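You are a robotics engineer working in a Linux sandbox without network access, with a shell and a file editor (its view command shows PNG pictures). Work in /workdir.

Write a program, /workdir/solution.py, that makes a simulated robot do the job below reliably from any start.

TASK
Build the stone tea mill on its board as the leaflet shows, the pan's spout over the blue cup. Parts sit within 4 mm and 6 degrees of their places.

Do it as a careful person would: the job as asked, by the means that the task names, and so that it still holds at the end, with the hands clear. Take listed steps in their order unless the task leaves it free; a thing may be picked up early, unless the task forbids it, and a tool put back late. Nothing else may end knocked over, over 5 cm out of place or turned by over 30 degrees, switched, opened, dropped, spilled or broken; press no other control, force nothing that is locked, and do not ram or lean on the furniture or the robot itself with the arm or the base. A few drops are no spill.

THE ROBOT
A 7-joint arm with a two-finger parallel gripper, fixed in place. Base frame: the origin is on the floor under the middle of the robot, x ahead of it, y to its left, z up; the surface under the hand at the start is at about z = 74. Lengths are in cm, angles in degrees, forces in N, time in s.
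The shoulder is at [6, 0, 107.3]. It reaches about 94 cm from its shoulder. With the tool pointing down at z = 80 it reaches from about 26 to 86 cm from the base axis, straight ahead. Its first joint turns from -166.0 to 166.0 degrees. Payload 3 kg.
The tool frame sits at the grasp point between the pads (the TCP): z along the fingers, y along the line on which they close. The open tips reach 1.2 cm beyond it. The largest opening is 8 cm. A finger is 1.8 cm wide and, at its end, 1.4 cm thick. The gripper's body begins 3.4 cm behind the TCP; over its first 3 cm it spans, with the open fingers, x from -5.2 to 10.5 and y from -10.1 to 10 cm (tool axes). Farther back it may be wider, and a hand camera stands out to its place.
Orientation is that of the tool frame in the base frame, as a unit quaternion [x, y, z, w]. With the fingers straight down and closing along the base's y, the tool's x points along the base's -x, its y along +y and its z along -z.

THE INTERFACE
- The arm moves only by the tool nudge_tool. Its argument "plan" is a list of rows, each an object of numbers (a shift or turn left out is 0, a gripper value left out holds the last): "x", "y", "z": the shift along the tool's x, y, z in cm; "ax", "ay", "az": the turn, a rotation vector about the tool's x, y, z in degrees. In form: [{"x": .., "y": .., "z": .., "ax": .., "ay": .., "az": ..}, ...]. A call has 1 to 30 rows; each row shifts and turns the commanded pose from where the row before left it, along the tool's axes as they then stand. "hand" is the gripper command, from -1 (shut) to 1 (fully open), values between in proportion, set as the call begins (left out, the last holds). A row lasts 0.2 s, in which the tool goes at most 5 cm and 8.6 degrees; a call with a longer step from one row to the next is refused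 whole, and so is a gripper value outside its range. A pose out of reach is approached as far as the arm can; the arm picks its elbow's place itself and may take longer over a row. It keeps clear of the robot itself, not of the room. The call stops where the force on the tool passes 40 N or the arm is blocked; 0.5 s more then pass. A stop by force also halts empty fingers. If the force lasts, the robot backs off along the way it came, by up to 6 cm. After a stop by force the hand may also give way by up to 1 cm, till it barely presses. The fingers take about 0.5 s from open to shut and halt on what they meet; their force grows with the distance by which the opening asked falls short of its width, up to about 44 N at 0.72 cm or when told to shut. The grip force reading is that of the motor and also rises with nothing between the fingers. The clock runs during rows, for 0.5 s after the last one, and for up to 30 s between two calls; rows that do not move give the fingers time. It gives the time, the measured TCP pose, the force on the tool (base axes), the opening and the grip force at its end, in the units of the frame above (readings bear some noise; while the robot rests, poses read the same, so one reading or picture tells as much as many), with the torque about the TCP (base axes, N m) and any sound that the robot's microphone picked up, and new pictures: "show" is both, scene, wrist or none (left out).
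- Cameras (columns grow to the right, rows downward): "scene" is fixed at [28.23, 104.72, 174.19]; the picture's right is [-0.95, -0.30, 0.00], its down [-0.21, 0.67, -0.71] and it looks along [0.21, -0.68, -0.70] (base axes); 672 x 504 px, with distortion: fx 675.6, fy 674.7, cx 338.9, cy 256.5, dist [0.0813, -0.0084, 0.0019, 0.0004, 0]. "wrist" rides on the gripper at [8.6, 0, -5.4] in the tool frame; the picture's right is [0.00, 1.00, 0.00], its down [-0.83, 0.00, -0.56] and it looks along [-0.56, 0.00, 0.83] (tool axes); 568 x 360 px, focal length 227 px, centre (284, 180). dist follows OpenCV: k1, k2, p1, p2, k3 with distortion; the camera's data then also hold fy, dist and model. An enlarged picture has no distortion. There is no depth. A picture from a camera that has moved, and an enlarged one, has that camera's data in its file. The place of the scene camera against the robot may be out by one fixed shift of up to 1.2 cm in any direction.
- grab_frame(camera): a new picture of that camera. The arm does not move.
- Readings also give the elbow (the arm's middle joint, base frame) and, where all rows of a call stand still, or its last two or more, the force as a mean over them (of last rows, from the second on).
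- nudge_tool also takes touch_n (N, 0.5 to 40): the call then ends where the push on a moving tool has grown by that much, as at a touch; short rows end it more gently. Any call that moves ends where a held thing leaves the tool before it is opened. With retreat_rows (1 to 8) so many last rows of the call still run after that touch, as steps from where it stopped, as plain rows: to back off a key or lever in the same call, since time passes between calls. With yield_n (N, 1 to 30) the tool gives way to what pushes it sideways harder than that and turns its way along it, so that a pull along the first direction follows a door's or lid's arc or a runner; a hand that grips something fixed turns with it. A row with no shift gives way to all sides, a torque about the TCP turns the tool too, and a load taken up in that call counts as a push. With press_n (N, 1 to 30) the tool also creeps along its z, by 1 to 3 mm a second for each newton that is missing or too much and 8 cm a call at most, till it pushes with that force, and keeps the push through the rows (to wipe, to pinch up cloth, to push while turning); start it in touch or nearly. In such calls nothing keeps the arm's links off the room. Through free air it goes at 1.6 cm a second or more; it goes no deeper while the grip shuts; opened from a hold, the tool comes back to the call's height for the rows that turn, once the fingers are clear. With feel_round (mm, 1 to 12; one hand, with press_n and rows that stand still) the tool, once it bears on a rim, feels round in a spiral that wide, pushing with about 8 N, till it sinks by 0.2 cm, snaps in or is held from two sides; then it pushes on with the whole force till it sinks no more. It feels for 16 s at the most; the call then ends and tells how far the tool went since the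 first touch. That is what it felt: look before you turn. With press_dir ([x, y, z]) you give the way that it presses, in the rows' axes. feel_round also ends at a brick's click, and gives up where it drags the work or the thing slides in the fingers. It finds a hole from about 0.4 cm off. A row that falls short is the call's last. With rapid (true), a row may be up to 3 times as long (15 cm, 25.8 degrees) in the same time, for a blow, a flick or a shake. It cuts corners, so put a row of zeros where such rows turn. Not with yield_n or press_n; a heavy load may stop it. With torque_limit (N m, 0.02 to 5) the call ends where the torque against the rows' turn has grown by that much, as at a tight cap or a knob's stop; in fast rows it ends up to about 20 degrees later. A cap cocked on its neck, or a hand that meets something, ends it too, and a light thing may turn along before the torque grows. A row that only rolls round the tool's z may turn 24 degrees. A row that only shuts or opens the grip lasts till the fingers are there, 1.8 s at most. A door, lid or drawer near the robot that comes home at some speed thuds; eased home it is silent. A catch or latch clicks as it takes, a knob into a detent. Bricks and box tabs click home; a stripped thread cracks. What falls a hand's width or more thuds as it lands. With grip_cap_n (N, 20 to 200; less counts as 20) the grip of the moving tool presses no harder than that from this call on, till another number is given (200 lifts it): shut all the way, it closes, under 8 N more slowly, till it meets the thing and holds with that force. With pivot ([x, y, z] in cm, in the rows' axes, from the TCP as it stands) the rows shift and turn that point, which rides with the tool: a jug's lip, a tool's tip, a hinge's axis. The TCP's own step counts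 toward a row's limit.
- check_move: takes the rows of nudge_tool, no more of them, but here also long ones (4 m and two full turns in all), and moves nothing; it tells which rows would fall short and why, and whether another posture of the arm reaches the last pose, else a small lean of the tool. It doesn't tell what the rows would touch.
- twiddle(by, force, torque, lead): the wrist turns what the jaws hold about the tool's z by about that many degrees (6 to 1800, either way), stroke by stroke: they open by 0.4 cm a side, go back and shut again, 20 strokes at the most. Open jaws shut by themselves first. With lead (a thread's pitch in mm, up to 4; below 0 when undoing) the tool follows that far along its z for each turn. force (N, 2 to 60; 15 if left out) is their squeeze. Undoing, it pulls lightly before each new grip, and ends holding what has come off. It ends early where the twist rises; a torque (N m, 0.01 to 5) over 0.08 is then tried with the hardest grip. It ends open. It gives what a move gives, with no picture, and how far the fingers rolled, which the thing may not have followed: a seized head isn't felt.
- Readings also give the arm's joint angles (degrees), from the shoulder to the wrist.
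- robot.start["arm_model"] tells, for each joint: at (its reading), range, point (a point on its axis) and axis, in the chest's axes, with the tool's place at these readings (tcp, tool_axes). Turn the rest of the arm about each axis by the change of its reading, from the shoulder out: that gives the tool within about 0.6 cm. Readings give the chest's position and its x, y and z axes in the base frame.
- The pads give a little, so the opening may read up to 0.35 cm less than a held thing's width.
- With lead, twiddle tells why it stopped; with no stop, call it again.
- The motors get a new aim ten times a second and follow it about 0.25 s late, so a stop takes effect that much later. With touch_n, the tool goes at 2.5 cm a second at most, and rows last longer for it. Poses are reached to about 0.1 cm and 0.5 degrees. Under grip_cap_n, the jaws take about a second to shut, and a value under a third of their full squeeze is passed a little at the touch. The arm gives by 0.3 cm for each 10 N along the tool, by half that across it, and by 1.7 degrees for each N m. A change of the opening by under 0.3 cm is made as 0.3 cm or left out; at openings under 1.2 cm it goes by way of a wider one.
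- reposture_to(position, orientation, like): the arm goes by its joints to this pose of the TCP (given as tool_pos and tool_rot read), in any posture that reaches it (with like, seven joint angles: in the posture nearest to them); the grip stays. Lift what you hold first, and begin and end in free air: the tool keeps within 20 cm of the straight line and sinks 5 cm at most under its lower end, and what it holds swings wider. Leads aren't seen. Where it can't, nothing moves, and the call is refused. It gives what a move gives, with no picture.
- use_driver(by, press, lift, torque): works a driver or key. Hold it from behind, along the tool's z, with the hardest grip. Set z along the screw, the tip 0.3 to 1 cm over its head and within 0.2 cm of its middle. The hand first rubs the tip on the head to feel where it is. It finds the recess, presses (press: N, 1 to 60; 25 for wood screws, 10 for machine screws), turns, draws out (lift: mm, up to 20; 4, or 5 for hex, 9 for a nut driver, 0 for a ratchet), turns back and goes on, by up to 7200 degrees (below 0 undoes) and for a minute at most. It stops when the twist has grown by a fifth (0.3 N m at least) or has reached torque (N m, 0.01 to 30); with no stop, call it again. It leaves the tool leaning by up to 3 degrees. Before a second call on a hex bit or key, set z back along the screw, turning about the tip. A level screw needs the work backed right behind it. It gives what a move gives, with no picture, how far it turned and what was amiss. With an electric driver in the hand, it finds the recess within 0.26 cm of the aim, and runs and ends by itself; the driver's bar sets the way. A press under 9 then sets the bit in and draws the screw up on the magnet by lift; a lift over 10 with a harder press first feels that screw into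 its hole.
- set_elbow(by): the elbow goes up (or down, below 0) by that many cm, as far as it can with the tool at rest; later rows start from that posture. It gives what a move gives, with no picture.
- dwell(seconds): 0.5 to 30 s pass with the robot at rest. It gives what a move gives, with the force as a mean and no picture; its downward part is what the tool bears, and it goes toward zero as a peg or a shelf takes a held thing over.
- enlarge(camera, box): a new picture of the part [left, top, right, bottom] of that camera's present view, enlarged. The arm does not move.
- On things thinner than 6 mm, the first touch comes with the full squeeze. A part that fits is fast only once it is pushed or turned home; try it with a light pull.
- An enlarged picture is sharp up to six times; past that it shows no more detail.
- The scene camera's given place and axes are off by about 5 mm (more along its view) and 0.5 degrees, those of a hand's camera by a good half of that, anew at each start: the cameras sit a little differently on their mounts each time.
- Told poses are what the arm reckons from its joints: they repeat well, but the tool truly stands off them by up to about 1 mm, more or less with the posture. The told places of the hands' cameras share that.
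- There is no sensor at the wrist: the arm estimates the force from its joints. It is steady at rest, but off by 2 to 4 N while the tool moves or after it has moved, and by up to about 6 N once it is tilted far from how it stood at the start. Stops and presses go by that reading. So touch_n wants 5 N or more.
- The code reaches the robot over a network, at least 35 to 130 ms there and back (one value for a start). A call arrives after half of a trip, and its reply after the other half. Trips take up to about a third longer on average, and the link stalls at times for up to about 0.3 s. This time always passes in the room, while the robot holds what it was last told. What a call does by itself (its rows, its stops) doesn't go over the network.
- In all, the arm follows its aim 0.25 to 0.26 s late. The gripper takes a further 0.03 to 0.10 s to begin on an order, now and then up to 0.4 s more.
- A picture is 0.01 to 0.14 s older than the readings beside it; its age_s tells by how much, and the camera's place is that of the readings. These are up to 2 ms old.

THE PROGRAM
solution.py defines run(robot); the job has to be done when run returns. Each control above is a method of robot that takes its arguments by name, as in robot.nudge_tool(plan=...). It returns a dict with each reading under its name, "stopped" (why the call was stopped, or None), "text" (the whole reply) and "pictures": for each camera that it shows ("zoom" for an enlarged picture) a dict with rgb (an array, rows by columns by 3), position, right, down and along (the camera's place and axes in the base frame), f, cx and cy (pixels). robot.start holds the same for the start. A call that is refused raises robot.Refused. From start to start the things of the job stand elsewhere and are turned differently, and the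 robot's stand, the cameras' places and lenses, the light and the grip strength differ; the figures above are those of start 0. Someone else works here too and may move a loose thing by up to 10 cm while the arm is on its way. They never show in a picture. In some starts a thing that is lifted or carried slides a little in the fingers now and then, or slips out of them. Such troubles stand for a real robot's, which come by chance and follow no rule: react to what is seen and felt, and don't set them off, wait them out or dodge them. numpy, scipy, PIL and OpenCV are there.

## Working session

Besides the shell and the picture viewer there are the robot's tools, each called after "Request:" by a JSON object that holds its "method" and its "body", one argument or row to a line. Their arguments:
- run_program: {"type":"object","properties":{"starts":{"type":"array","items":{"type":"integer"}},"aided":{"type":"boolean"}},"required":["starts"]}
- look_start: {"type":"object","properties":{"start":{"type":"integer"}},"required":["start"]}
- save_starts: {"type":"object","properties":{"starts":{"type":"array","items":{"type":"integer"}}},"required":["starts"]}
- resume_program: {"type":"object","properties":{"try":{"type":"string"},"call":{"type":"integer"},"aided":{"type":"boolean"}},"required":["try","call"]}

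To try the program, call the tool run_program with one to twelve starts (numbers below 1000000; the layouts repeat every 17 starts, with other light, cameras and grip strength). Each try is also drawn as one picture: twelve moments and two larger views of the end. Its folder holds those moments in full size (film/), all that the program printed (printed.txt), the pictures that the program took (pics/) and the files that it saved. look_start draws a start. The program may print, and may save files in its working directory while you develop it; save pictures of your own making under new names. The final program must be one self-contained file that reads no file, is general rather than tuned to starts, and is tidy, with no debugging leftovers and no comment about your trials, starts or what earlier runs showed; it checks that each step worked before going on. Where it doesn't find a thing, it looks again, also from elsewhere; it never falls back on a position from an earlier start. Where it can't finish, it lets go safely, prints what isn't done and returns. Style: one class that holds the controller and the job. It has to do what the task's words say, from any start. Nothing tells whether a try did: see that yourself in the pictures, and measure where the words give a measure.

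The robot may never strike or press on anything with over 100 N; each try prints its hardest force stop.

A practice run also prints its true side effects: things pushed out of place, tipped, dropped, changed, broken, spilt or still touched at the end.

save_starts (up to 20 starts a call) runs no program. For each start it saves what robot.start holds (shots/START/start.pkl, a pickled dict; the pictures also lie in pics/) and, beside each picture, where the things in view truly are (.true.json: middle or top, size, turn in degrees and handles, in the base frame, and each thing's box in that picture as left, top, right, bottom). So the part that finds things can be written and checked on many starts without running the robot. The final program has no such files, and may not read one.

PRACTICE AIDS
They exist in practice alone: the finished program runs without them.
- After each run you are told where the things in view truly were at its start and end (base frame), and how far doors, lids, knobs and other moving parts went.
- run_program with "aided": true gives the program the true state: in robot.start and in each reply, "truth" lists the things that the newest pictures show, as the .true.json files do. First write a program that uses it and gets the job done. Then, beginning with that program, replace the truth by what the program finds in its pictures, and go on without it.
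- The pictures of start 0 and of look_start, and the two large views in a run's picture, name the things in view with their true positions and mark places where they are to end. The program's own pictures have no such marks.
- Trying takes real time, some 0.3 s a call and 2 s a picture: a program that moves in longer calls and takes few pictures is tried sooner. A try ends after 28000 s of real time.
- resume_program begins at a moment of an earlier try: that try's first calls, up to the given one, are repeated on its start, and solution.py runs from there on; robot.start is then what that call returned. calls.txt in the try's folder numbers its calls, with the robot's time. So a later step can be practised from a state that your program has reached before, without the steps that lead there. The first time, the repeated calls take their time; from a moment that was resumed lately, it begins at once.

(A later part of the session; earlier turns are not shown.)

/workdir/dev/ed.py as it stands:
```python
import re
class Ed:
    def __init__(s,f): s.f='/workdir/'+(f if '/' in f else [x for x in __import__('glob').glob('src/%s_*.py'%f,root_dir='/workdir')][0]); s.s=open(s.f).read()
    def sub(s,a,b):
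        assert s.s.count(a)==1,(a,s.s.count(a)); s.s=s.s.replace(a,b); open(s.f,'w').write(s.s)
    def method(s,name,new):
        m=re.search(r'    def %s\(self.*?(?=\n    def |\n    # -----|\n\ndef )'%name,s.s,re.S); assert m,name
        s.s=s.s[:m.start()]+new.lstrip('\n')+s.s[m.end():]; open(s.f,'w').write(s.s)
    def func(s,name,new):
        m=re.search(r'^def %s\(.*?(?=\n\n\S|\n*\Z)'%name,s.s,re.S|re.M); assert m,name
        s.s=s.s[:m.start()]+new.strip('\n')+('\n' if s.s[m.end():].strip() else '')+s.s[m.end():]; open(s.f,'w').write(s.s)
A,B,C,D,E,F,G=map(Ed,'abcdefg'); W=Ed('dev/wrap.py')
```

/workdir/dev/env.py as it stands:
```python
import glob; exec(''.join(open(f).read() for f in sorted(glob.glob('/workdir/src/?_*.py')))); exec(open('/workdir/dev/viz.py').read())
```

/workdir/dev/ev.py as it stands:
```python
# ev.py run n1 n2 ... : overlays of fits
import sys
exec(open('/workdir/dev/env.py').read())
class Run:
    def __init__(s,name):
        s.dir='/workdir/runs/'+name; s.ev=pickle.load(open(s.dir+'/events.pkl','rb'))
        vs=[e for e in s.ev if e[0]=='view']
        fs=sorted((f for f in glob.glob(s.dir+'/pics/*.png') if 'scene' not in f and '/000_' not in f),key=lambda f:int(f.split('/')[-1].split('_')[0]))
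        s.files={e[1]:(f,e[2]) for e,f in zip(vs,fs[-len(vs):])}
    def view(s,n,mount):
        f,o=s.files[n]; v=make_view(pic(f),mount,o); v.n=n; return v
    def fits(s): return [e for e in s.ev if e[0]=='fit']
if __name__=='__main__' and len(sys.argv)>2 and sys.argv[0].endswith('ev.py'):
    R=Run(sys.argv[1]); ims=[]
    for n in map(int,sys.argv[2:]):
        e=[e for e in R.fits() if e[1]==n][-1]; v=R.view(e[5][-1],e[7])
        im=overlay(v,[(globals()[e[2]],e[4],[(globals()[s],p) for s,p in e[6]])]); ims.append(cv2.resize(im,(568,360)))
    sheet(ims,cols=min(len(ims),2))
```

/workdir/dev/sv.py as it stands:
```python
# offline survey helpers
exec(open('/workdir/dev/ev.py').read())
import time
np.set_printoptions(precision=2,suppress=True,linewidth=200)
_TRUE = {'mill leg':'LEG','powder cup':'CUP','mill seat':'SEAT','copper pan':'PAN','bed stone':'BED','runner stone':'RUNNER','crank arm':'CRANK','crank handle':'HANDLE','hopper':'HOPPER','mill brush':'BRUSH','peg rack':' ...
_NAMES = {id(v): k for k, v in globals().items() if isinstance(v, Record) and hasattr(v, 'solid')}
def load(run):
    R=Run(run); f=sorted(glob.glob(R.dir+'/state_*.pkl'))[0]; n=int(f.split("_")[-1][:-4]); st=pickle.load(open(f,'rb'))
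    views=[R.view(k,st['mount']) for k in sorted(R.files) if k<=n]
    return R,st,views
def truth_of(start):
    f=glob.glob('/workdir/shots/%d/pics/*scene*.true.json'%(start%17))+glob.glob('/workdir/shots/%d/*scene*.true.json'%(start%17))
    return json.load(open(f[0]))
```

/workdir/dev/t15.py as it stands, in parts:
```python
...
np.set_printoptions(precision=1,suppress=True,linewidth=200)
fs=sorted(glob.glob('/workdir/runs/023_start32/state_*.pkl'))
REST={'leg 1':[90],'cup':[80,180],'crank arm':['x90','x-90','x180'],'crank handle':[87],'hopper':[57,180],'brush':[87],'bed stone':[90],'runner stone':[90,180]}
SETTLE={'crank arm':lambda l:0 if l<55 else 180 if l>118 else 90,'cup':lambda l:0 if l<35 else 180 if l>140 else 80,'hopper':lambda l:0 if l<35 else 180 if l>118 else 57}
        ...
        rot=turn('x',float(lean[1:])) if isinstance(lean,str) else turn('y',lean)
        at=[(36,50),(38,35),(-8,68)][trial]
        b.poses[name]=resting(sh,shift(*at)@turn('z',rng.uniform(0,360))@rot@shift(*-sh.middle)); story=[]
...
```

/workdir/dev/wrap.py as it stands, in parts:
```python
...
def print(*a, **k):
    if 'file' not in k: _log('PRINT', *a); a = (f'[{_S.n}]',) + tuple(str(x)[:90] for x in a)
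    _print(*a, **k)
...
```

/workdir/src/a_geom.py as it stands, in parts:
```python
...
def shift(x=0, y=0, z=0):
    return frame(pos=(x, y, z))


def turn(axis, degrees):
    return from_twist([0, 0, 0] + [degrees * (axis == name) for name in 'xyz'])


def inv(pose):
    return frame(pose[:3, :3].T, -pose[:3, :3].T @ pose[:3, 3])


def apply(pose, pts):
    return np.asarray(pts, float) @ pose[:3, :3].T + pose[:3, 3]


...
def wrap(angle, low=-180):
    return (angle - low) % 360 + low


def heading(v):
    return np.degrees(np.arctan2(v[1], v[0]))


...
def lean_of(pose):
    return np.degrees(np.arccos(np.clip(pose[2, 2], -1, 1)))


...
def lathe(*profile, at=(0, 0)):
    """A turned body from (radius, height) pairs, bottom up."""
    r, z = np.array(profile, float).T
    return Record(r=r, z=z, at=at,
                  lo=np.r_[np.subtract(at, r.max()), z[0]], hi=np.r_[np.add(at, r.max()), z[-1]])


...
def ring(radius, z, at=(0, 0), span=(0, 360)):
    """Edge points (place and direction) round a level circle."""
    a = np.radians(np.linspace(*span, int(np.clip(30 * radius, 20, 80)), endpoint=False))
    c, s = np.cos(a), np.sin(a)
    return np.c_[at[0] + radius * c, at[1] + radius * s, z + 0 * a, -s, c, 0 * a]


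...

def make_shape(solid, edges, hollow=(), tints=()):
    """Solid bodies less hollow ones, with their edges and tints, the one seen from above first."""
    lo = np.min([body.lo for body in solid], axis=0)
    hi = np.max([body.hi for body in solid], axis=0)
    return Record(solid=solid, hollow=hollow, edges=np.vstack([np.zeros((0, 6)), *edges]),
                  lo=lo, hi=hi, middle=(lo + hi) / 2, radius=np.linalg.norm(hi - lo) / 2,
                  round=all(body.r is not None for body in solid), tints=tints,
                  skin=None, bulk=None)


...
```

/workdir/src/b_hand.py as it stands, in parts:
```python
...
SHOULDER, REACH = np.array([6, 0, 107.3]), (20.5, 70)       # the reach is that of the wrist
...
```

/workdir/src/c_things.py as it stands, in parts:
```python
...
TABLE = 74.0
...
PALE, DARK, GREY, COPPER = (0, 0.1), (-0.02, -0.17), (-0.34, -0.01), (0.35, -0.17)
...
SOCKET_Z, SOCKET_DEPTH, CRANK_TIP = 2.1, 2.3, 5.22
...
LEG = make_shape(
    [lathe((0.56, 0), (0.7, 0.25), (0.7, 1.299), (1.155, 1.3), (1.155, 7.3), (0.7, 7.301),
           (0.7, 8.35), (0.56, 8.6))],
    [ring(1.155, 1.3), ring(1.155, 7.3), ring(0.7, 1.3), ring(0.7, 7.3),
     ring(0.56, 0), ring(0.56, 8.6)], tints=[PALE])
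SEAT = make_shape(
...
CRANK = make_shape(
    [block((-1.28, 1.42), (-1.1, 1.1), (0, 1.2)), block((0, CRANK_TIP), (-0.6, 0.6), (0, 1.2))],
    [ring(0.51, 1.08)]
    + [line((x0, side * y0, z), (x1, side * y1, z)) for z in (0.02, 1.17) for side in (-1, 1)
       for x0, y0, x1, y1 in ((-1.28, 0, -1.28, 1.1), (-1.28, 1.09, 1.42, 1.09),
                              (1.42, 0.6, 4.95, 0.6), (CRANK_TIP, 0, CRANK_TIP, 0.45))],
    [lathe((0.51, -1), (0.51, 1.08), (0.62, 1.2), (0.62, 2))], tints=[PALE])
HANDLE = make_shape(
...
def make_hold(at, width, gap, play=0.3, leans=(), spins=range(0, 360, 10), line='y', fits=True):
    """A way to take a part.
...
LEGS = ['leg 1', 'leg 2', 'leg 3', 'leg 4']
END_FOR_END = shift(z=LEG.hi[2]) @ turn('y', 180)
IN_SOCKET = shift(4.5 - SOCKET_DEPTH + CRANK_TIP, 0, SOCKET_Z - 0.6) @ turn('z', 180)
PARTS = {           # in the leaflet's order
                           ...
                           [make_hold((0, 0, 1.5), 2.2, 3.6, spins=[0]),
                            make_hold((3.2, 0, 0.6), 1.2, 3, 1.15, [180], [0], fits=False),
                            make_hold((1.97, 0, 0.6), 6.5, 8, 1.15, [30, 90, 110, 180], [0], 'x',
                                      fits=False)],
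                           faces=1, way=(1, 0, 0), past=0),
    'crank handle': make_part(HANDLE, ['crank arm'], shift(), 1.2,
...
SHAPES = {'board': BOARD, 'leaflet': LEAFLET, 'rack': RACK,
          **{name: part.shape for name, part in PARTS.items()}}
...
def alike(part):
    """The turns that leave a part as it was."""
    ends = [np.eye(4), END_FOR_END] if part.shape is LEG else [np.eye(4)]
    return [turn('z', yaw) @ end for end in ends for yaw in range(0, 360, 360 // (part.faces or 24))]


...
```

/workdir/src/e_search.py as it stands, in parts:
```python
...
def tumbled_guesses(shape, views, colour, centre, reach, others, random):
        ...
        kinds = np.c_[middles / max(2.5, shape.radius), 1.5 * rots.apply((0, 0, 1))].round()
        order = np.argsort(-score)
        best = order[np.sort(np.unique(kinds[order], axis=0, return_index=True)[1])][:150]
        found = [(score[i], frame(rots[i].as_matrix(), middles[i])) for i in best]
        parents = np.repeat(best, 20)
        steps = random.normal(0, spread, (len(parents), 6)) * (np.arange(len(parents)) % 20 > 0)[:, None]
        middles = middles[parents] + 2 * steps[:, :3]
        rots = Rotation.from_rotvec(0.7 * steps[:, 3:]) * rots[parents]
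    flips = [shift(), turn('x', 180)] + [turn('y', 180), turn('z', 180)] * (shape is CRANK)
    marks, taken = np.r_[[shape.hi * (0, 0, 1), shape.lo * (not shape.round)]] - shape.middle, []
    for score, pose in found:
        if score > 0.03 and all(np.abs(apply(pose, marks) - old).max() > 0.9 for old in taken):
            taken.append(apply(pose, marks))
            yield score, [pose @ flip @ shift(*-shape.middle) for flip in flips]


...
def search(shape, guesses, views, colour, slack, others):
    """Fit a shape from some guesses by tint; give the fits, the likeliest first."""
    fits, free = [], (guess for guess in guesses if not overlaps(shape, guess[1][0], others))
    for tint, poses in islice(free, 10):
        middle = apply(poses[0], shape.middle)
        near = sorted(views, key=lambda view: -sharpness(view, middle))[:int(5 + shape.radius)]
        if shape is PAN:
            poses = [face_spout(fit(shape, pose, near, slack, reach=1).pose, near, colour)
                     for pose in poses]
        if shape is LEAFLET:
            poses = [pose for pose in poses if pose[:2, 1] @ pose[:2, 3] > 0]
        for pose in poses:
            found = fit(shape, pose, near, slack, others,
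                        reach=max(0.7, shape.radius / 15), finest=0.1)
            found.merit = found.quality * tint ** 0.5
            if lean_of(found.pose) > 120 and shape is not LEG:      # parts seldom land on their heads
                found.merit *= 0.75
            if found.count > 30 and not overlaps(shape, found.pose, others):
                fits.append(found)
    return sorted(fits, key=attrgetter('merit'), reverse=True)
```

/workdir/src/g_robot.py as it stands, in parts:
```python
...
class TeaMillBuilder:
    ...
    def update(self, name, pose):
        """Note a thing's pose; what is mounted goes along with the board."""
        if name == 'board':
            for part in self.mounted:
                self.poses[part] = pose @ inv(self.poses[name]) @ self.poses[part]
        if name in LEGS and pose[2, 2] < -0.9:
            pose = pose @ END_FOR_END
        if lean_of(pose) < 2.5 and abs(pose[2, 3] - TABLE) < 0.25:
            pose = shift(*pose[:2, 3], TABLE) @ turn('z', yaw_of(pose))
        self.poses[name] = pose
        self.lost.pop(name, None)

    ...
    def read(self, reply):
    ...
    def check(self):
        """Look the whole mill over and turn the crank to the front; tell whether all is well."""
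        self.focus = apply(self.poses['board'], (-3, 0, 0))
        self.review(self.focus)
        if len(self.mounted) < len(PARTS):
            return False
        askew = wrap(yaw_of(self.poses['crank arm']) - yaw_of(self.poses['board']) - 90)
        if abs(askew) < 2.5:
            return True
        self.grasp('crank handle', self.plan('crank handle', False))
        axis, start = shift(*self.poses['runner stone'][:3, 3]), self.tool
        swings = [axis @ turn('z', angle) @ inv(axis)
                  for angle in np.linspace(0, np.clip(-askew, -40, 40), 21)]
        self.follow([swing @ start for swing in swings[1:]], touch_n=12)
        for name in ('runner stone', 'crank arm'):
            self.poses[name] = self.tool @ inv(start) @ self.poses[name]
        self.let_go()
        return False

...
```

View /workdir/m.png

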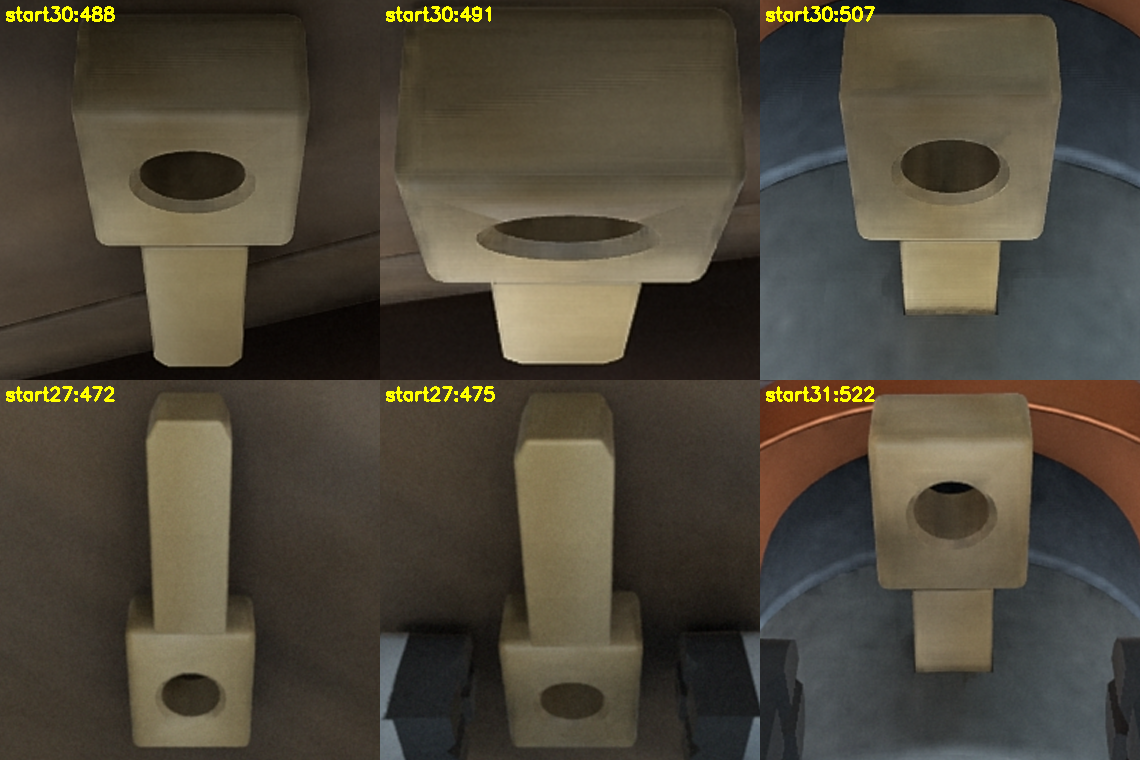

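```bash
cd /workdir && python - <<'E'
exec(open('dev/ed.py').read())
A.sub('''def make_shape(solid, edges, hollow=(), tints=()):
    """Solid bodies less hollow ones, with their edges and tints, the one seen from above first."""''','''def make_shape(solid, edges, hollow=(), tints=(), flips=False):
    """Solid bodies less hollow ones, with their edges and tints, the one seen from above first.

    A shape that flips is the same when it is turned over about its x axis.
    """''')
A.sub("""                  skin=None, bulk=None)""","""                  flips=[shift(z=hi[2]) @ turn('x', 180)] * flips, skin=None, bulk=None)""")
C.sub("ring(0.56, 0), ring(0.56, 8.6)], tints=[PALE])","ring(0.56, 0), ring(0.56, 8.6)], tints=[PALE], flips=True)")
C.sub("""    [ring(0.51, 1.08)]
""","""    [ring(0.51, 0.12), ring(0.51, 1.08)]
""")
C.sub("[lathe((0.51, -1), (0.51, 1.08), (0.62, 1.2), (0.62, 2))], tints=[PALE])","[lathe((0.62, -1), (0.62, 0), (0.51, 0.12), (0.51, 1.08), (0.62, 1.2), (0.62, 2))],\n    tints=[PALE], flips=True)")
C.sub("END_FOR_END = shift(z=LEG.hi[2]) @ turn('y', 180)\n","")
C.sub("""    ends = [np.eye(4), END_FOR_END] if part.shape is LEG else [np.eye(4)]
    return [turn('z', yaw) @ end for end in ends for yaw in range(0, 360, 360 // (part.faces or 24))]""","""    return [turn('z', yaw) @ flip for flip in [shift(), *part.shape.flips]
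            for yaw in range(0, 360, 360 // (part.faces or 24))]""")
C.sub("make_hold((3.2, 0, 0.6), 1.2, 3, 1.15, [180], [0], fits=False),","make_hold((3.2, 0, 0.6), 1.2, 3, 1.15, [], [0], fits=False),")
C.sub("""make_hold((1.97, 0, 0.6), 6.5, 8, 1.15, [30, 90, 110, 180], [0], 'x',
                                      fits=False)],""","""make_hold((1.97, 0, 0.6), 6.5, 8, 1.15, [30, 90], [0], 'x', False)],""")
E.sub("""    flips = [shift(), turn('x', 180)] + [turn('y', 180), turn('z', 180)] * (shape is CRANK)
""","")
E.sub("for flip in flips]","for flip in (shift(), turn('y', 180))]")
E.sub("if lean_of(found.pose) > 120 and shape is not LEG:      # parts seldom land on their heads","if lean_of(found.pose) > 120 and not shape.flips:   # parts seldom land on their heads")
G.sub("""        if name in LEGS and pose[2, 2] < -0.9:
            pose = pose @ END_FOR_END
""","""        if SHAPES[name].flips and lean_of(pose) > 130:
            pose = pose @ SHAPES[name].flips[0]
""")
E
grep -n END_FOR_END -r src dev/*.py; sed -i "s/'x90','x-90','x180'/'x90','x-90'/" dev/t15.py; python dev/t15.py 'crank arm' 'leg 1' brush 'crank handle' 'bed stone' 'runner stone'; cat dev/t14.out | wc -l
```

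```text
crank arm | x90 | (36, 50) | lean 90 pitch 50 | -> 30 | lean 0 pitch 0 | HOME
crank arm | x90 | (38, 35) | lean 90 pitch 10 | -> 30 | lean 0 pitch 0 | HOME
crank arm | x90 | (-8, 68) | lean 90 pitch 10 | -> 30 | lean 0 pitch 10 | HOME
crank arm | x-90 | (36, 50) | lean 90 pitch 40 | -> 30 | lean 0 pitch 0 | HOME
crank arm | x-90 | (38, 35) | lean 90 pitch 10 | -> 30 | lean 0 pitch 0 | HOME
crank arm | x-90 | (-8, 68) | lean 90 pitch 10 | -> 30 | lean 0 pitch 10 | HOME
leg 1 | 90 | (36, 50) | lean 90 pitch 30 | HOME
leg 1 | 90 | (38, 35) | lean 90 pitch 30 | HOME
leg 1 | 90 | (-8, 68) | lean 90 pitch 50 | HOME
8Traceback (most recent call last):
  File "/workdir/dev/t15.py", line 10, in <module>
    f=next(f for f in fs if next(n for n in PARTS if n not in builder(f).mounted)==name and name in builder(f).poses)
StopIteration
```

```bash
cd /workdir && sed -i 's/023_start32/023_start31/; s/\[(36,50),(38,35),(-8,68)\]\[trial\]/apply(b.poses["board"],[(10,16,0),(24,8,0),(-28,10,0)][trial])[:2]/' dev/t15.py; python dev/t15.py  brush 'crank handle' 'bed stone' 'runner stone'; cat dev/t14.out | wc -l
```

```text
brush | 87 | [38.7 44.3] | lean 87 pitch 7 | HOME
brush | 87 | [43.2 28.9] | lean 87 pitch 7 | HOME
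brush | 87 | [ 7.2 66.4] | lean 87 pitch 7 | HOME
crank handle | 87 | [38.6 44.4] | lean 87 pitch 7 | HOME
crank handle | 87 | [43.2 28.9] | lean 87 pitch 7 | HOME
crank handle | 87 | [ 7.1 66.5] | lean 87 pitch 7 | HOME
bed stone | 90 | [38.6 44.4] | lean 90 pitch 40 | HOME
bed stone | 90 | [43.2 28.9] | lean 90 pitch 50 | HOME
bed stone | 90 | [ 7.1 66.5] | lean 90 pitch 60 | HOME
runner stone | 90 | [38.6 44.4] | DEAD
runner stone | 90 | [43.2 28.9] | DEAD
runner stone | 90 | [ 7.1 66.5] | lean 90 pitch 60 | -> 0 | lean 0 pitch 0 | HOME
runner stone | 180 | [38.6 44.4] | DEAD
runner stone | 180 | [43.2 28.9] | DEAD
runner stone | 180 | [ 7.1 66.5] | DEAD
9
```

```bash
cd /workdir && cat > dev/t16.py <<'E'
exec(open('/workdir/dev/ev.py').read().split("if __name__")[0])
np.set_printoptions(precision=2,suppress=True,linewidth=200)
for d in sorted(glob.glob('/workdir/runs/0[12][0-9]_*')):
    if not os.path.exists(d+'/log.txt') or 'mill is built' not in open(d+'/log.txt').read(): continue
    ev=pickle.load(open(d+'/events.pkl','rb')); F=[e for e in ev if e[0]=='fit']; T={}
    for e in F[-40:]:
        for t in e[-1]: T[t['name']]=t
    if 'mill board' not in T: continue
    B=shift(*T['mill board']['centre'][:2],TABLE)@turn('z',T['mill board']['yaw'])
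    W={'mill seat': (-5.75, 0, 10.2),'bed stone': (-5.75, 0, 13.05),'runner stone': (-5.75, 0, 15.5), 'crank arm': (-5.75, -5.45, 15.4), 'crank handle': (-5.75, -7.42, 17.6), 'hopper': (-5.75, 0, 18.2)}
    print(d[-11:],*[(apply(inv(B),T[n]['centre'])-w) for n,w in W.items() if n in T],*[int(wrap(T[n]['yaw']-T['mill board']['yaw']+90*(n!='copper pan'))) for n in ('copper pan','runner stone','crank arm')])
E
python -c "import os" ; sed -i '1a import os' dev/t16.py; python dev/t16.py
```

```text
/017_start1 [ 0.02 -0.07  0.  ] [-0.05 -0.   -0.05] [-0.05  0.14  0.  ] [ 0.02 -0.14 -0.1 ] [-0.05 -0.22 -0.2 ] [-0.05 -0.    0.  ] 0 1 0
017_start11 [-0.05  0.14  0.  ] [-0.12  0.07 -0.05] [-0.12  0.21  0.  ] [-0.12  0.01 -0.1 ] [-0.12 -0.   -0.2 ] [-0.05  0.28  0.  ] 1 0 0
/017_start6 [-0.12  0.07  0.  ] [-0.05 -0.   -0.05] [0.09 0.14 0.  ] [ 0.09 -0.07 -0.1 ] [ 0.02 -0.15 -0.2 ] [0.02 0.21 0.  ] -1 1 -1
/017_start7 [-0.05 -0.    0.  ] [-0.05  0.14 -0.05] [-0.05  0.28  0.  ] [-0.05  0.08 -0.1 ] [-0.05 -0.08 -0.2 ] [-0.05  0.28  0.  ] 0 0 1
/019_start3 [0.02 0.07 0.  ] [ 0.09  0.   -0.05] [0.09 0.14 0.  ] [ 0.09 -0.07 -0.1 ] [ 0.16 -0.15 -0.2 ] [0.16 0.21 0.  ] 1 0 1
/020_start0 [-0.05  0.1   0.  ] [-0.05  0.1  -0.05] [-0.25  0.1   0.  ] [-0.15 -0.15 -0.1 ] [-0.15 -0.28 -0.2 ] [-0.25  0.    0.  ] -1 1 1
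020_start14 [0.02 0.07 0.  ] [-0.05  0.14 -0.05] [-0.12  0.21  0.  ] [-0.26  0.01 -0.1 ] [-0.26 -0.15 -0.2 ] [-0.12  0.21  0.  ] 0 0 -2
020_start16 [-0.05  0.1   0.  ] [ 0.05  0.1  -0.05] [0.05 0.1  0.  ] [ 0.05 -0.15 -0.1 ] [ 0.05 -0.28 -0.2 ] [0.05 0.   0.  ] 0 0 -1
/020_start2 [0.05 0.1  0.  ] [ 0.05  0.1  -0.05] [0.05 0.2  0.  ] [-0.05  0.05 -0.1 ] [-0.15  0.02 -0.2 ] [0.05 0.2  0.  ] 0 -1 -1
/020_start4 [0.01 0.05 0.  ] [ 0.09  0.11 -0.05] [0.1  0.25 0.  ] [ 0.13  0.03 -0.1 ] [ 0.05 -0.05 -0.2 ] [0.1  0.25 0.  ] 0 0 -1
/020_start5 [-0.05  0.    0.  ] [ 0.09  0.   -0.05] [0.16 0.07 0.  ] [ 0.23 -0.07 -0.1 ] [ 0.23 -0.22 -0.2 ] [0.16 0.07 0.  ] 0 1 1
/020_start8 [0.02 0.07 0.  ] [ 0.09  0.14 -0.05] [0.09 0.28 0.  ] [ 0.09  0.08 -0.1 ] [ 0.02 -0.   -0.2 ] [0.09 0.28 0.  ] 0 0 0
/020_start9 [-0.05  0.    0.  ] [ 0.05  0.   -0.05] [-0.05  0.1   0.  ] [-0.05 -0.15 -0.1 ] [-0.05 -0.18 -0.2 ] [-0.05  0.1   0.  ] 1 -1 0
023_start26 [0.05 0.1  0.  ] [ 0.05  0.1  -0.05] [-0.05  0.1   0.  ] [-0.05 -0.05 -0.1 ] [-0.15 -0.18 -0.2 ] [-0.05  0.2   0.  ] -1 0 0
023_start27 [-0.05 -0.    0.  ] [ 0.09  0.   -0.05] [0.09 0.14 0.  ] [ 0.09 -0.07 -0.1 ] [ 0.09 -0.08 -0.2 ] [0.09 0.14 0.  ] 1 0 -1
023_start30 [0.02 0.07 0.  ] [ 0.02  0.07 -0.05] [0.02 0.21 0.  ] [ 0.09 -0.07 -0.1 ] [ 0.09 -0.08 -0.2 ] [0.02 0.21 0.  ] 0 2 -1
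023_start31 [ 0.02 -0.11  0.  ] [ 0.02  0.03 -0.05] [-0.05  0.1   0.  ] [-0.   -0.11 -0.1 ] [ 0.03 -0.19 -0.2 ] [0.02 0.03 0.  ] 0 0 0
```

```bash
cd /workdir && for r in 020_start0 020_start2 020_start8 020_start16 023_start27 023_start31; do echo == $r; awk '/insert crank arm/{f=1} /work_on crank handle/{f=0} f' runs/$r/log.txt | grep -v fit0 | tail -8 | cut -c1-150; done; grep -rn "SOCKET_DEPTH" src_v1/c_things.py src_v2/c_things.py | head
```

```text
== 020_start0
305   insert crank arm t=368
309    fit CRANK q 0.79 n 93 moved 0.03/0.3 lean 0.7 | vs truth [ 0.02  0.07 -0.01] yaw 0.3 tilt 0
310    fit RUNNER q 0.63 n 222 moved 0.06/0.1 lean 0.0 | vs truth [-0.13 -0.01  0.03] yaw -0.3 tilt 0
313    fit CRANK q 0.81 n 94 moved 0.08/0.2 lean 0.3 | vs truth [-0.09  0.02  0.01] yaw -0.2 tilt 0
314    nudge 4 {'touch_n': 6} pos [47.42 20.13 90.19] F [-2.1  0.8  0. ] w 2.14 44.3 
315    nudge 11 {'touch_n': 6} pos [50.1  20.07 90.26] F [-3.3  1.3 -2. ] w 2.14 44.1 
316   nudge 1 {'hand': -0.1, 'grip_cap_n': 200} pos [50.09 20.08 90.36] F [-2.2  0.8  0.8] w 3.56 0.0 
318   fit CRANK q 0.85 n 80 moved 0.14/2.0 lean 1.7 | vs truth [-0.16 -0.01  0.07] yaw 0.4 tilt 2
== 020_start2
297   insert crank arm t=336
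300    fit CRANK q 0.78 n 99 moved 0.11/0.3 lean 0.4 | vs truth [ 0.02  0.09 -0.02] yaw 0.5 tilt 0
301    fit RUNNER q 0.62 n 215 moved 0.08/0.2 lean 0.0 | vs truth [ 0.07 -0.06  0.07] yaw -0.2 tilt 0
304    fit CRANK q 0.79 n 99 moved 0.07/0.3 lean 0.2 | vs truth [0.06 0.06 0.03] yaw 0.4 tilt 0
305    nudge 4 {'touch_n': 6} pos [19.93 42.6  90.32] F [-0.6  0.2  0.3] w 2.16 36.9 
306    nudge 11 {'touch_n': 6} pos [19.94 45.18 90.29] F [-0.5 -1.6 -1.8] w 2.16 37.0 
307   nudge 1 {'hand': -0.1, 'grip_cap_n': 200} pos [19.93 45.21 90.38] F [-0.6 -0.4  0.1] w 3.65 0.0 
309   fit CRANK q 0.77 n 82 moved 0.13/1.8 lean 2.0 | vs truth [ 0.12 -0.    0.07] yaw -0.2 tilt 2
== 020_start8
305   insert crank arm t=354
309    fit CRANK q 0.75 n 93 moved 0.02/0.5 lean 0.4 | vs truth [ 0.07 -0.03 -0.05] yaw 0.4 tilt 0
310    fit RUNNER q 0.64 n 222 moved 0.06/0.4 lean 0.0 | vs truth [-0.01 -0.09  0.03] yaw -0.4 tilt 0
313    fit CRANK q 0.73 n 96 moved 0.13/0.2 lean 0.4 | vs truth [-0.1  -0.04 -0.01] yaw 0.2 tilt 0
314    nudge 4 {'touch_n': 6} pos [19.56 40.89 90.32] F [ 0.  -0.3 -0.9] w 2.15 43.0 
315    nudge 11 {'touch_n': 6} pos [21.46 42.61 90.34] F [-2.6 -3.6 -2.6] w 2.15 42.5 
316   nudge 1 {'hand': -0.1, 'grip_cap_n': 200} pos [21.44 42.65 90.33] F [-0.3 -1.3  0.1] w 3.55 0.0 
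318   fit CRANK q 0.76 n 82 moved 0.22/1.7 lean 1.5 | vs truth [-0.14 -0.1   0.06] yaw -0.0 tilt 2
== 020_start16
348   insert crank arm t=426
351    fit CRANK q 0.60 n 84 moved 0.02/0.2 lean 0.6 | vs truth [ 0.26  0.05 -0.04] yaw -0.3 tilt 1
352    fit RUNNER q 0.56 n 209 moved 0.15/0.1 lean 0.0 | vs truth [ 0.04 -0.02  0.05] yaw -0.3 tilt 0
355    fit CRANK q 0.72 n 84 moved 0.02/0.2 lean 0.3 | vs truth [ 0.25 -0.04  0.  ] yaw -0.4 tilt 1
356    nudge 4 {'touch_n': 6} pos [42.55 20.02 90.67] F [-2.  -0.6  0. ] w 2.11 39.9 
357    nudge 11 {'touch_n': 6} pos [45.11 19.92 90.51] F [-2.7 -1.5  0. ] w 2.11 40.1 
358   nudge 1 {'hand': -0.1, 'grip_cap_n': 200} pos [45.13 19.95 90.54] F [-2.6 -1.4  0.2] w 3.63 0.1 
360   fit CRANK q 0.78 n 75 moved 0.23/2.0 lean 2.4 | vs truth [0.04 0.02 0.02] yaw -0.4 tilt 2
== 023_start27
478   insert crank arm t=559
481    fit CRANK q 0.65 n 103 moved 0.02/0.8 lean 0.9 | vs truth [0.05 0.06 0.09] yaw -0.5 tilt 1
482    fit RUNNER q 0.64 n 205 moved 0.11/0.1 lean 0.0 | vs truth [ 0.05  0.03 -0.  ] yaw -0.3 tilt 0
485    fit CRANK q 0.75 n 103 moved 0.06/0.7 lean 0.5 | vs truth [ 0.09  0.03 -0.01] yaw 0.5 tilt 0
486    nudge 4 {'touch_n': 6} pos [19.48 33.68 90.3 ] F [-2.1  0.1 -0.9] w 2.18 25.6 
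487    nudge 11 {'touch_n': 6} pos [21.31 35.41 90.31] F [-4.6 -2.7  0.8] w 2.18 26.5 
488   nudge 1 {'hand': -0.1, 'grip_cap_n': 200} pos [21.41 35.47 90.3 ] F [-2.  -0.2 -1.3] w 3.56 0.1 
490   fit CRANK q 0.85 n 56 moved 0.08/1.4 lean 1.3 | vs truth [0.09 0.05 0.06] yaw 0.3 tilt 2
== 023_start31
510   insert crank arm t=578
513    fit CRANK q 0.70 n 93 moved 0.04/0.5 lean 0.5 | vs truth [ 0.15 -0.02 -0.  ] yaw 0.0 tilt 1
514    fit RUNNER q 0.59 n 221 moved 0.12/0.2 lean 0.0 | vs truth [0.04 0.03 0.04] yaw 0.1 tilt 0
517    fit CRANK q 0.72 n 94 moved 0.09/0.1 lean 0.3 | vs truth [ 0.07 -0.07  0.05] yaw 0.0 tilt 0
518    nudge 4 {'touch_n': 6} pos [ 9.25 36.58 90.38] F [ 0.6  0.  -0.4] w 2.16 27.4 
519    nudge 11 {'touch_n': 6} pos [11.03 38.42 90.35] F [-2.1 -1.1 -1.6] w 2.16 27.2 stopped in row 11: the force on the tool changed by as much 
520   nudge 1 {'hand': -0.1, 'grip_cap_n': 200} pos [11.04 38.42 90.35] F [-1.  -0.2 -1.6] w 3.58 0.1 
522   fit CRANK q 0.83 n 80 moved 0.12/1.4 lean 1.3 | vs truth [ 0.06 -0.1   0.11] yaw -0.6 tilt 2
src_v2/c_things.py:11:SOCKET_Z, SOCKET_DEPTH, CRANK_TIP = 2.1, 2.3, 5.22
src_v2/c_things.py:111:IN_SOCKET = shift(4.5 - SOCKET_DEPTH + CRANK_TIP, 0, SOCKET_Z - 0.6) @ turn('z', 180)
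src_v2/c_things.py:126:    'crank arm': make_part(CRANK, ['runner stone'], IN_SOCKET, SOCKET_DEPTH,grep: src_v1/c_things.py: No such file or directory
```

```bash
cd /workdir && cat dev/t12.py; python - <<'E'
exec(open('dev/ed.py').read())
C.sub("SOCKET_Z, SOCKET_DEPTH, CRANK_TIP = 2.1, 2.3, 5.22","SOCKET_Z, SOCKET_DEPTH, CRANK_TIP = 2.1, 2.1, 5.22")
C.sub("way=(1, 0, 0), past=0)","way=(1, 0, 0), past=0.1)")
W.sub("'crank arm': (-5.75, -5.45, 15.4), 'crank handle': (-5.75, -7.42, 17.6)","'crank arm': (-5.75, -5.65, 15.4), 'crank handle': (-5.75, -7.62, 17.6)")
G.sub("if abs(askew) < 2.5:","if abs(askew) < 2:")
E
sleep 420; wc -l dev/t14.out
```

```text
# t12.py run k : re-run the k-th tumbled search of a run
exec(open('/workdir/dev/ev.py').read()); import sys
exec(open('/workdir/dev/t10.py').read().split("if __name__")[0].split('import sys')[1])
TRUE={'mill leg':LEG,'powder cup':CUP,'mill seat':SEAT,'copper pan':PAN,'bed stone':BED,'runner stone':RUNNER,'crank arm':CRANK,'crank handle':HANDLE,'hopper':HOPPER,'mill brush':BRUSH}
run=sys.argv[1]; R=Run(run); T=[e for e in R.ev if e[0]=='tumbled']
b=builder(sorted(glob.glob(R.dir+'/state_*.pkl'))[0])
for k in map(int,sys.argv[2:]):
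    _,n,name,vs,centre,poses,colour,mount,truth=T[k]; b.poses=poses; views=[R.view(v,mount) for v in vs]; t=time.time()
    print(n,name,centre.round(0),[(x['centre'],x['tilt']) for x in truth if TRUE.get(x['name']) is SHAPES[name]])
    for f in islice(b.sightings(name,views,centre,22),5): print('   q %.2f'%f.quality,f.middle.round(1),'lean %.0f'%lean_of(f.pose),'%.0fs'%(time.time()-t))
33 dev/t14.out
```

```bash
cd /workdir && sleep 200; wc -l dev/t14.out; cat > dev/t17.py <<'E'
import pickle,glob,numpy as np,collections
D=collections.defaultdict(list)
for f in sorted(glob.glob('/workdir/dev/sv_*.pkl')):
    for name,fs in pickle.load(open(f,'rb')):
        t=[x for x in fs if x[3]<0.6]; w=[x for x in fs if x[3]>1.2]
        D[name[:3] if name.startswith('leg') else name].append((f[16:-4],t[0] if t else None,w[0] if w else None, fs[0][3] if fs else None))
for n,L in D.items():
    T=np.array([x[1] for x in L if x[1]]); Wr=[(x[0],np.round(x[2],2).tolist()) for x in L if x[2]]
    print(n,'missing',[x[0] for x in L if not x[1]],'top wrong',[(x[0],round(x[3],1)) for x in L if x[3] is not None and x[3]>0.6],'\n   true merit',np.sort(T[:,0])[:3].round(2),'q',np.sort(T[:,1])[:3].round(2),'count',np.sort(T[:,2])[:3],'\n   false',sorted(Wr,key=lambda x:-x[1][0])[:3])
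E
python dev/t17.py
```

```text
38 dev/t14.out
rack missing ['015_start7'] top wrong [('015_start3', np.float64(0.7)), ('015_start7', np.float64(0.9))] 
   true merit [0.47 0.53 0.55] q [0.54 0.59 0.6 ] count [ 936. 1002. 1005.] 
   false [('023_start27', [0.28, 0.38, 1477.0, 8.03]), ('020_start0', [0.23, 0.4, 2699.0, 12.06]), ('017_start4', [0.21, 0.28, 965.0, 5.56])]
seat missing ['015_start3', '015_start5', '015_start7'] top wrong [('015_start3', np.float64(0.7)), ('015_start5', np.float64(0.6)), ('015_start7', np.float64(0.9))] 
   true merit [0.44 0.47 0.47] q [0.51 0.53 0.53] count [4751. 4756. 4905.] 
   false [('016_start8', [0.06, 0.12, 4695.0, 5.55]), ('017_start1', [0.06, 0.12, 6051.0, 6.5]), ('020_start8', [0.06, 0.12, 4670.0, 5.54])]
pan missing ['015_start3', '015_start5'] top wrong [('015_start3', np.float64(1.0)), ('015_start5', np.float64(0.8)), ('015_start7', np.float64(0.8))] 
   true merit [0.13 0.45 0.46] q [0.25 0.53 0.54] count [4016. 4248. 4293.] 
   false [('015_start4', [0.4, 0.47, 4869.0, 2.98]), ('015_start6', [0.32, 0.37, 5012.0, 2.79]), ('015_start3', [0.27, 0.34, 4956.0, 2.85])]
runner stone missing ['015_start3', '015_start7'] top wrong [('015_start3', np.float64(0.7)), ('015_start7', np.float64(1.0))] 
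   true merit [0.48 0.48 0.48] q [0.57 0.58 0.58] count [1477. 1479. 1480.] 
   false [('016_start11', [0.34, 0.4, 2057.0, 64.05]), ('017_start11', [0.34, 0.4, 2056.0, 64.04]), ('020_start9', [0.33, 0.45, 40.0, 47.21])]
bed stone missing ['015_start3', '015_start5', '015_start7'] top wrong [('015_start3', np.float64(0.8)), ('015_start5', np.float64(0.7)), ('015_start7', np.float64(1.0))] 
   true merit [0.49 0.5  0.52] q [0.61 0.63 0.66] count [2171. 2233. 2235.] 
   false [('015_start7', [0.48, 0.59, 2589.0, 65.49]), ('015_start3', [0.43, 0.56, 2768.0, 68.23]), ('015_start1', [0.24, 0.34, 240.0, 56.39])]
cup missing ['015_start3', '015_start5'] top wrong [('015_start3', np.float64(0.7)), ('015_start5', np.float64(0.7))] 
   true merit [0.38 0.39 0.41] q [0.48 0.49 0.49] count [1868. 1906. 1907.] 
   false [('016_start11', [0.2, 0.27, 36.0, 80.2]), ('017_start11', [0.2, 0.28, 36.0, 80.16]), ('023_start26', [0.2, 0.26, 223.0, 79.72])]
crank handle missing ['015_start3', '015_start7', '016_start11', '017_start11'] top wrong [('015_start3', np.float64(0.9)), ('015_start5', np.float64(0.7)), ('015_start7', np.float64(1.0)), ('016_start11', np.float64(1.1)), ('017_start11', np.float64(1.1))] 
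   true merit [0.33 0.34 0.51] q [0.42 0.42 0.54] count [390. 390. 390.] 
   false [('023_start30', [0.16, 0.39, 144.0, 31.88]), ('016_start3', [0.15, 0.28, 392.0, 1.33]), ('023_start26', [0.15, 0.38, 159.0, 23.24])]
brush missing ['015_start3', '015_start5', '015_start7'] top wrong [('015_start3', np.float64(0.8)), ('015_start5', np.float64(0.6)), ('015_start7', np.float64(1.0))] 
   true merit [0.43 0.44 0.46] q [0.54 0.56 0.57] count [358. 358. 358.] 
   false [('015_start7', [0.2, 0.27, 859.0, 22.0]), ('017_start7', [0.19, 0.37, 1163.0, 1.25]), ('016_start11', [0.17, 0.2, 339.0, 10.88])]
hopper missing ['015_start3', '015_start7'] top wrong [('015_start3', np.float64(0.8)), ('015_start5', np.float64(0.7)), ('015_start7', np.float64(1.0))] 
   true merit [0.38 0.38 0.4 ] q [0.5  0.5  0.51] count [1919. 2241. 2243.] 
   false [('015_start7', [0.09, 0.17, 2761.0, 82.52]), ('015_start5', [0.08, 0.16, 2626.0, 74.08]), ('015_start3', [0.07, 0.16, 2388.0, 83.49])]
leg missing ['015_start3', '015_start3', '015_start3', '015_start5', '015_start5', '015_start5', '015_start5', '015_start7', '015_start7', '015_start7', '015_start7'] top wrong [('015_start3', np.float64(0.8)), ('015_start3', np.float64(0.8)), ('015_start3', np.float64(0.8)), ('015_start3', np.float64(0.8)), ('015_start5', np.float64(0.7)), ('015_start5', np.float64(0.7)), ('015_start5', np.float64(0.7)), ('015_start5', np.float64(0.7)), ('015_start7', np.float64(1.0)), ('015_start7', np.float64(1.0)), ('015_start7', np.float64(1.0)), ('015_start7', np.float64(1.0)), ('023_start29', np.float64(22.0)), ('023_start29', np.float64(22.0))] 
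   true merit [0.16 0.26 0.28] q [0.3  0.43 0.47] count [394. 514. 520.] 
   false [('023_start29', [0.39, 0.46, 141.0, 22.02]), ('023_start29', [0.39, 0.46, 141.0, 22.02]), ('023_start29', [0.39, 0.46, 141.0, 22.02])]
crank arm missing [] top wrong [('015_start3', np.float64(0.7)), ('015_start5', np.float64(0.6)), ('015_start7', np.float64(0.8))] 
   true merit [0.17 0.18 0.2 ] q [0.22 0.22 0.22] count [859. 888. 895.] 
   false [('020_start9', [0.42, 0.58, 62.0, 54.96]), ('023_start30', [0.3, 0.34, 38.0, 30.09]), ('023_start26', [0.28, 0.39, 850.0, 3.89])]
```

```bash
cd /workdir && cat > dev/t17.py <<'E'
import pickle,glob,numpy as np,collections
D=collections.defaultdict(list)
for f in sorted(glob.glob('/workdir/dev/sv_*.pkl')):
    if f[16:-4] in ('015_start3','015_start5','015_start7'): continue
    for name,fs in pickle.load(open(f,'rb')):
        fs=sorted([(m*min(1,c/350),q,c,o) for m,q,c,o in fs],reverse=True)
        t=[x for x in fs if x[3]<1.2]; w=[x for x in fs if x[3]>1.2]
        D[name[:3] if name.startswith('leg') else name].append((f[16:-4].replace('_start','/'),t[0] if t else (0,0,0,0),w[0] if w else (0,0,0,0)))
r=lambda x:np.round(x,2).tolist()
for n,L in D.items():
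    print(n); 
    for x in sorted(L,key=lambda x:x[1][0]-x[2][0])[:3]: print('    ',x[0],r(x[1]),r(x[2]))
E
python dev/t17.py
```

```text
rack
     023/27 [0.53, 0.59, 1540.0, 0.11] [0.28, 0.38, 1477.0, 8.03]
     015/6 [0.55, 0.61, 3087.0, 0.23] [0.18, 0.23, 3018.0, 5.57]
     016/14 [0.55, 0.6, 1179.0, 0.14] [0.17, 0.23, 1337.0, 6.38]
seat
     023/27 [0.44, 0.51, 4968.0, 0.07] [0.05, 0.1, 4640.0, 6.46]
     016/14 [0.47, 0.53, 5293.0, 0.11] [0.05, 0.1, 4440.0, 6.29]
     016/5 [0.48, 0.55, 4905.0, 0.13] [0.05, 0.1, 5241.0, 6.39]
pan
     015/4 [0.52, 0.61, 4700.0, 0.31] [0.4, 0.47, 4869.0, 2.98]
     015/6 [0.47, 0.54, 4830.0, 0.03] [0.32, 0.37, 5012.0, 2.79]
     017/14 [0.45, 0.53, 4970.0, 0.16] [0.19, 0.35, 4507.0, 1.56]
runner stone
     017/11 [0.53, 0.65, 1829.0, 0.13] [0.34, 0.4, 2056.0, 64.04]
     023/26 [0.5, 0.6, 2148.0, 0.16] [0.3, 0.35, 1917.0, 71.46]
     019/3 [0.5, 0.66, 2058.0, 0.13] [0.3, 0.37, 2035.0, 68.37]
bed stone
     016/14 [0.5, 0.63, 2294.0, 0.21] [0.15, 0.27, 313.0, 59.35]
     017/14 [0.52, 0.66, 2266.0, 0.2] [0.16, 0.29, 306.0, 59.35]
     016/15 [0.54, 0.72, 2925.0, 0.15] [0.17, 0.26, 386.0, 60.51]
cup
     015/6 [0.38, 0.49, 2267.0, 0.3] [0.14, 0.2, 550.0, 65.97]
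     017/6 [0.39, 0.49, 2271.0, 0.09] [0.14, 0.2, 550.0, 66.19]
     020/5 [0.41, 0.48, 1907.0, 0.11] [0.09, 0.13, 923.0, 112.11]
crank handle
     017/11 [0.28, 0.82, 138.0, 0.77] [0.09, 0.35, 275.0, 4.0]
     016/11 [0.28, 0.82, 138.0, 0.79] [0.08, 0.31, 274.0, 4.01]
     020/2 [0.34, 0.42, 682.0, 0.21] [0.13, 0.22, 673.0, 1.91]
brush
     017/6 [0.43, 0.54, 1293.0, 0.09] [0.12, 0.19, 1553.0, 21.31]
     015/6 [0.44, 0.57, 1262.0, 0.34] [0.13, 0.19, 1546.0, 21.31]
     017/7 [0.52, 0.64, 1142.0, 0.11] [0.19, 0.37, 1163.0, 1.25]
hopper
     017/4 [0.38, 0.51, 2797.0, 0.19] [0.04, 0.08, 2357.0, 20.42]
     020/4 [0.38, 0.52, 2788.0, 0.09] [0.04, 0.08, 2301.0, 20.1]
     015/6 [0.4, 0.51, 2244.0, 0.27] [0.05, 0.08, 2522.0, 9.2]
leg
     017/7 [0.26, 0.49, 1273.0, 0.06] [0.1, 0.17, 577.0, 22.8]
     023/29 [0.32, 0.49, 1270.0, 0.17] [0.16, 0.46, 141.0, 22.02]
     023/26 [0.31, 0.48, 1164.0, 0.13] [0.12, 0.35, 145.0, 17.29]
crank arm
     017/4 [0.59, 0.66, 1101.0, 0.16] [0.25, 0.37, 973.0, 3.76]
     015/4 [0.59, 0.67, 1049.0, 0.15] [0.25, 0.37, 975.0, 3.76]
     020/4 [0.6, 0.68, 1063.0, 0.16] [0.24, 0.36, 923.0, 3.76]
```

```bash
cd /workdir && python - <<'E'
exec(open('/workdir/dev/sv.py').read())
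for s in range(17):
    st=pickle.load(open(f'shots/{s}/start.pkl','rb')); sc=st['pictures']['scene']; eye,al=np.array(sc['position']),np.array(sc['along']); c=eye+al*(TABLE-eye[2])/al[2]; b=heading(c-SHOULDER)
    T=sum((v for v in truth_of(s).values() if isinstance(v,list)),[])
    P=[(round(wrap(heading(np.array(t['centre'])-SHOULDER)-b)),round(np.hypot(*(np.array(t['centre'])-SHOULDER)[:2])),t['name'].split()[-1]) for t in T if t['name'] in _TRUE and t['name']!='leaflet']
    print(s,len(P),'b %.0f'%b,min(P),max(P),sorted(P,key=lambda p:p[1])[:2],max(P,key=lambda p:p[1]))
E
```

```text
0 14 b 9 (-41, 56, 'brush') (40, 71, 'stone') [(-2, 40, 'leg'), (-23, 42, 'handle')] (24, 77, 'pan')
1 14 b 61 (-47, 47, 'brush') (40, 75, 'stone') [(-11, 37, 'leg'), (-36, 42, 'rack')] (-24, 76, 'leg')
2 15 b 71 (-32, 74, 'brush') (45, 54, 'stone') [(24, 48, 'seat'), (45, 54, 'stone')] (-11, 85, 'handle')
3 14 b 56 (-47, 47, 'brush') (46, 66, 'stone') [(-15, 33, 'leg'), (-24, 33, 'leg')] (34, 72, 'cup')
4 15 b 73 (-57, 41, 'brush') (32, 71, 'stone') [(-43, 38, 'rack'), (-57, 41, 'brush')] (26, 80, 'cup')
5 15 b 58 (-49, 47, 'brush') (40, 64, 'stone') [(-29, 33, 'handle'), (-46, 37, 'leg')] (35, 83, 'cup')
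6 15 b 48 (-38, 58, 'brush') (42, 81, 'stone') [(-4, 42, 'leg'), (-28, 54, 'rack')] (42, 81, 'stone')
7 14 b 56 (-44, 55, 'brush') (34, 74, 'stone') [(-22, 43, 'leg'), (-34, 51, 'rack')] (-17, 82, 'leg')
8 14 b 51 (-40, 53, 'brush') (43, 67, 'stone') [(25, 44, 'leg'), (10, 50, 'board')] (39, 83, 'cup')
9 14 b 35 (-68, 36, 'brush') (30, 73, 'stone') [(-14, 28, 'leg'), (-68, 36, 'brush')] (20, 78, 'cup')
10 15 b 51 (-44, 51, 'brush') (46, 64, 'stone') [(-12, 31, 'handle'), (27, 41, 'leg')] (34, 79, 'cup')
11 14 b -22 (-57, 39, 'brush') (38, 67, 'stone') [(-47, 30, 'leg'), (14, 33, 'leg')] (14, 73, 'cup')
12 14 b 76 (-63, 36, 'brush') (31, 75, 'stone') [(-63, 36, 'brush'), (-25, 43, 'arm')] (31, 75, 'stone')
13 15 b 68 (-56, 30, 'leg') (38, 73, 'stone') [(-17, 26, 'leg'), (-56, 30, 'leg')] (25, 82, 'cup')
14 15 b 67 (-61, 39, 'brush') (40, 80, 'stone') [(-16, 28, 'handle'), (7, 31, 'leg')] (40, 80, 'stone')
15 15 b 73 (-49, 39, 'brush') (32, 81, 'stone') [(-8, 34, 'handle'), (-34, 37, 'rack')] (14, 83, 'pan')
16 14 b 19 (-50, 47, 'brush') (34, 82, 'stone') [(-2, 36, 'arm'), (-38, 42, 'rack')] (23, 84, 'cup')
```

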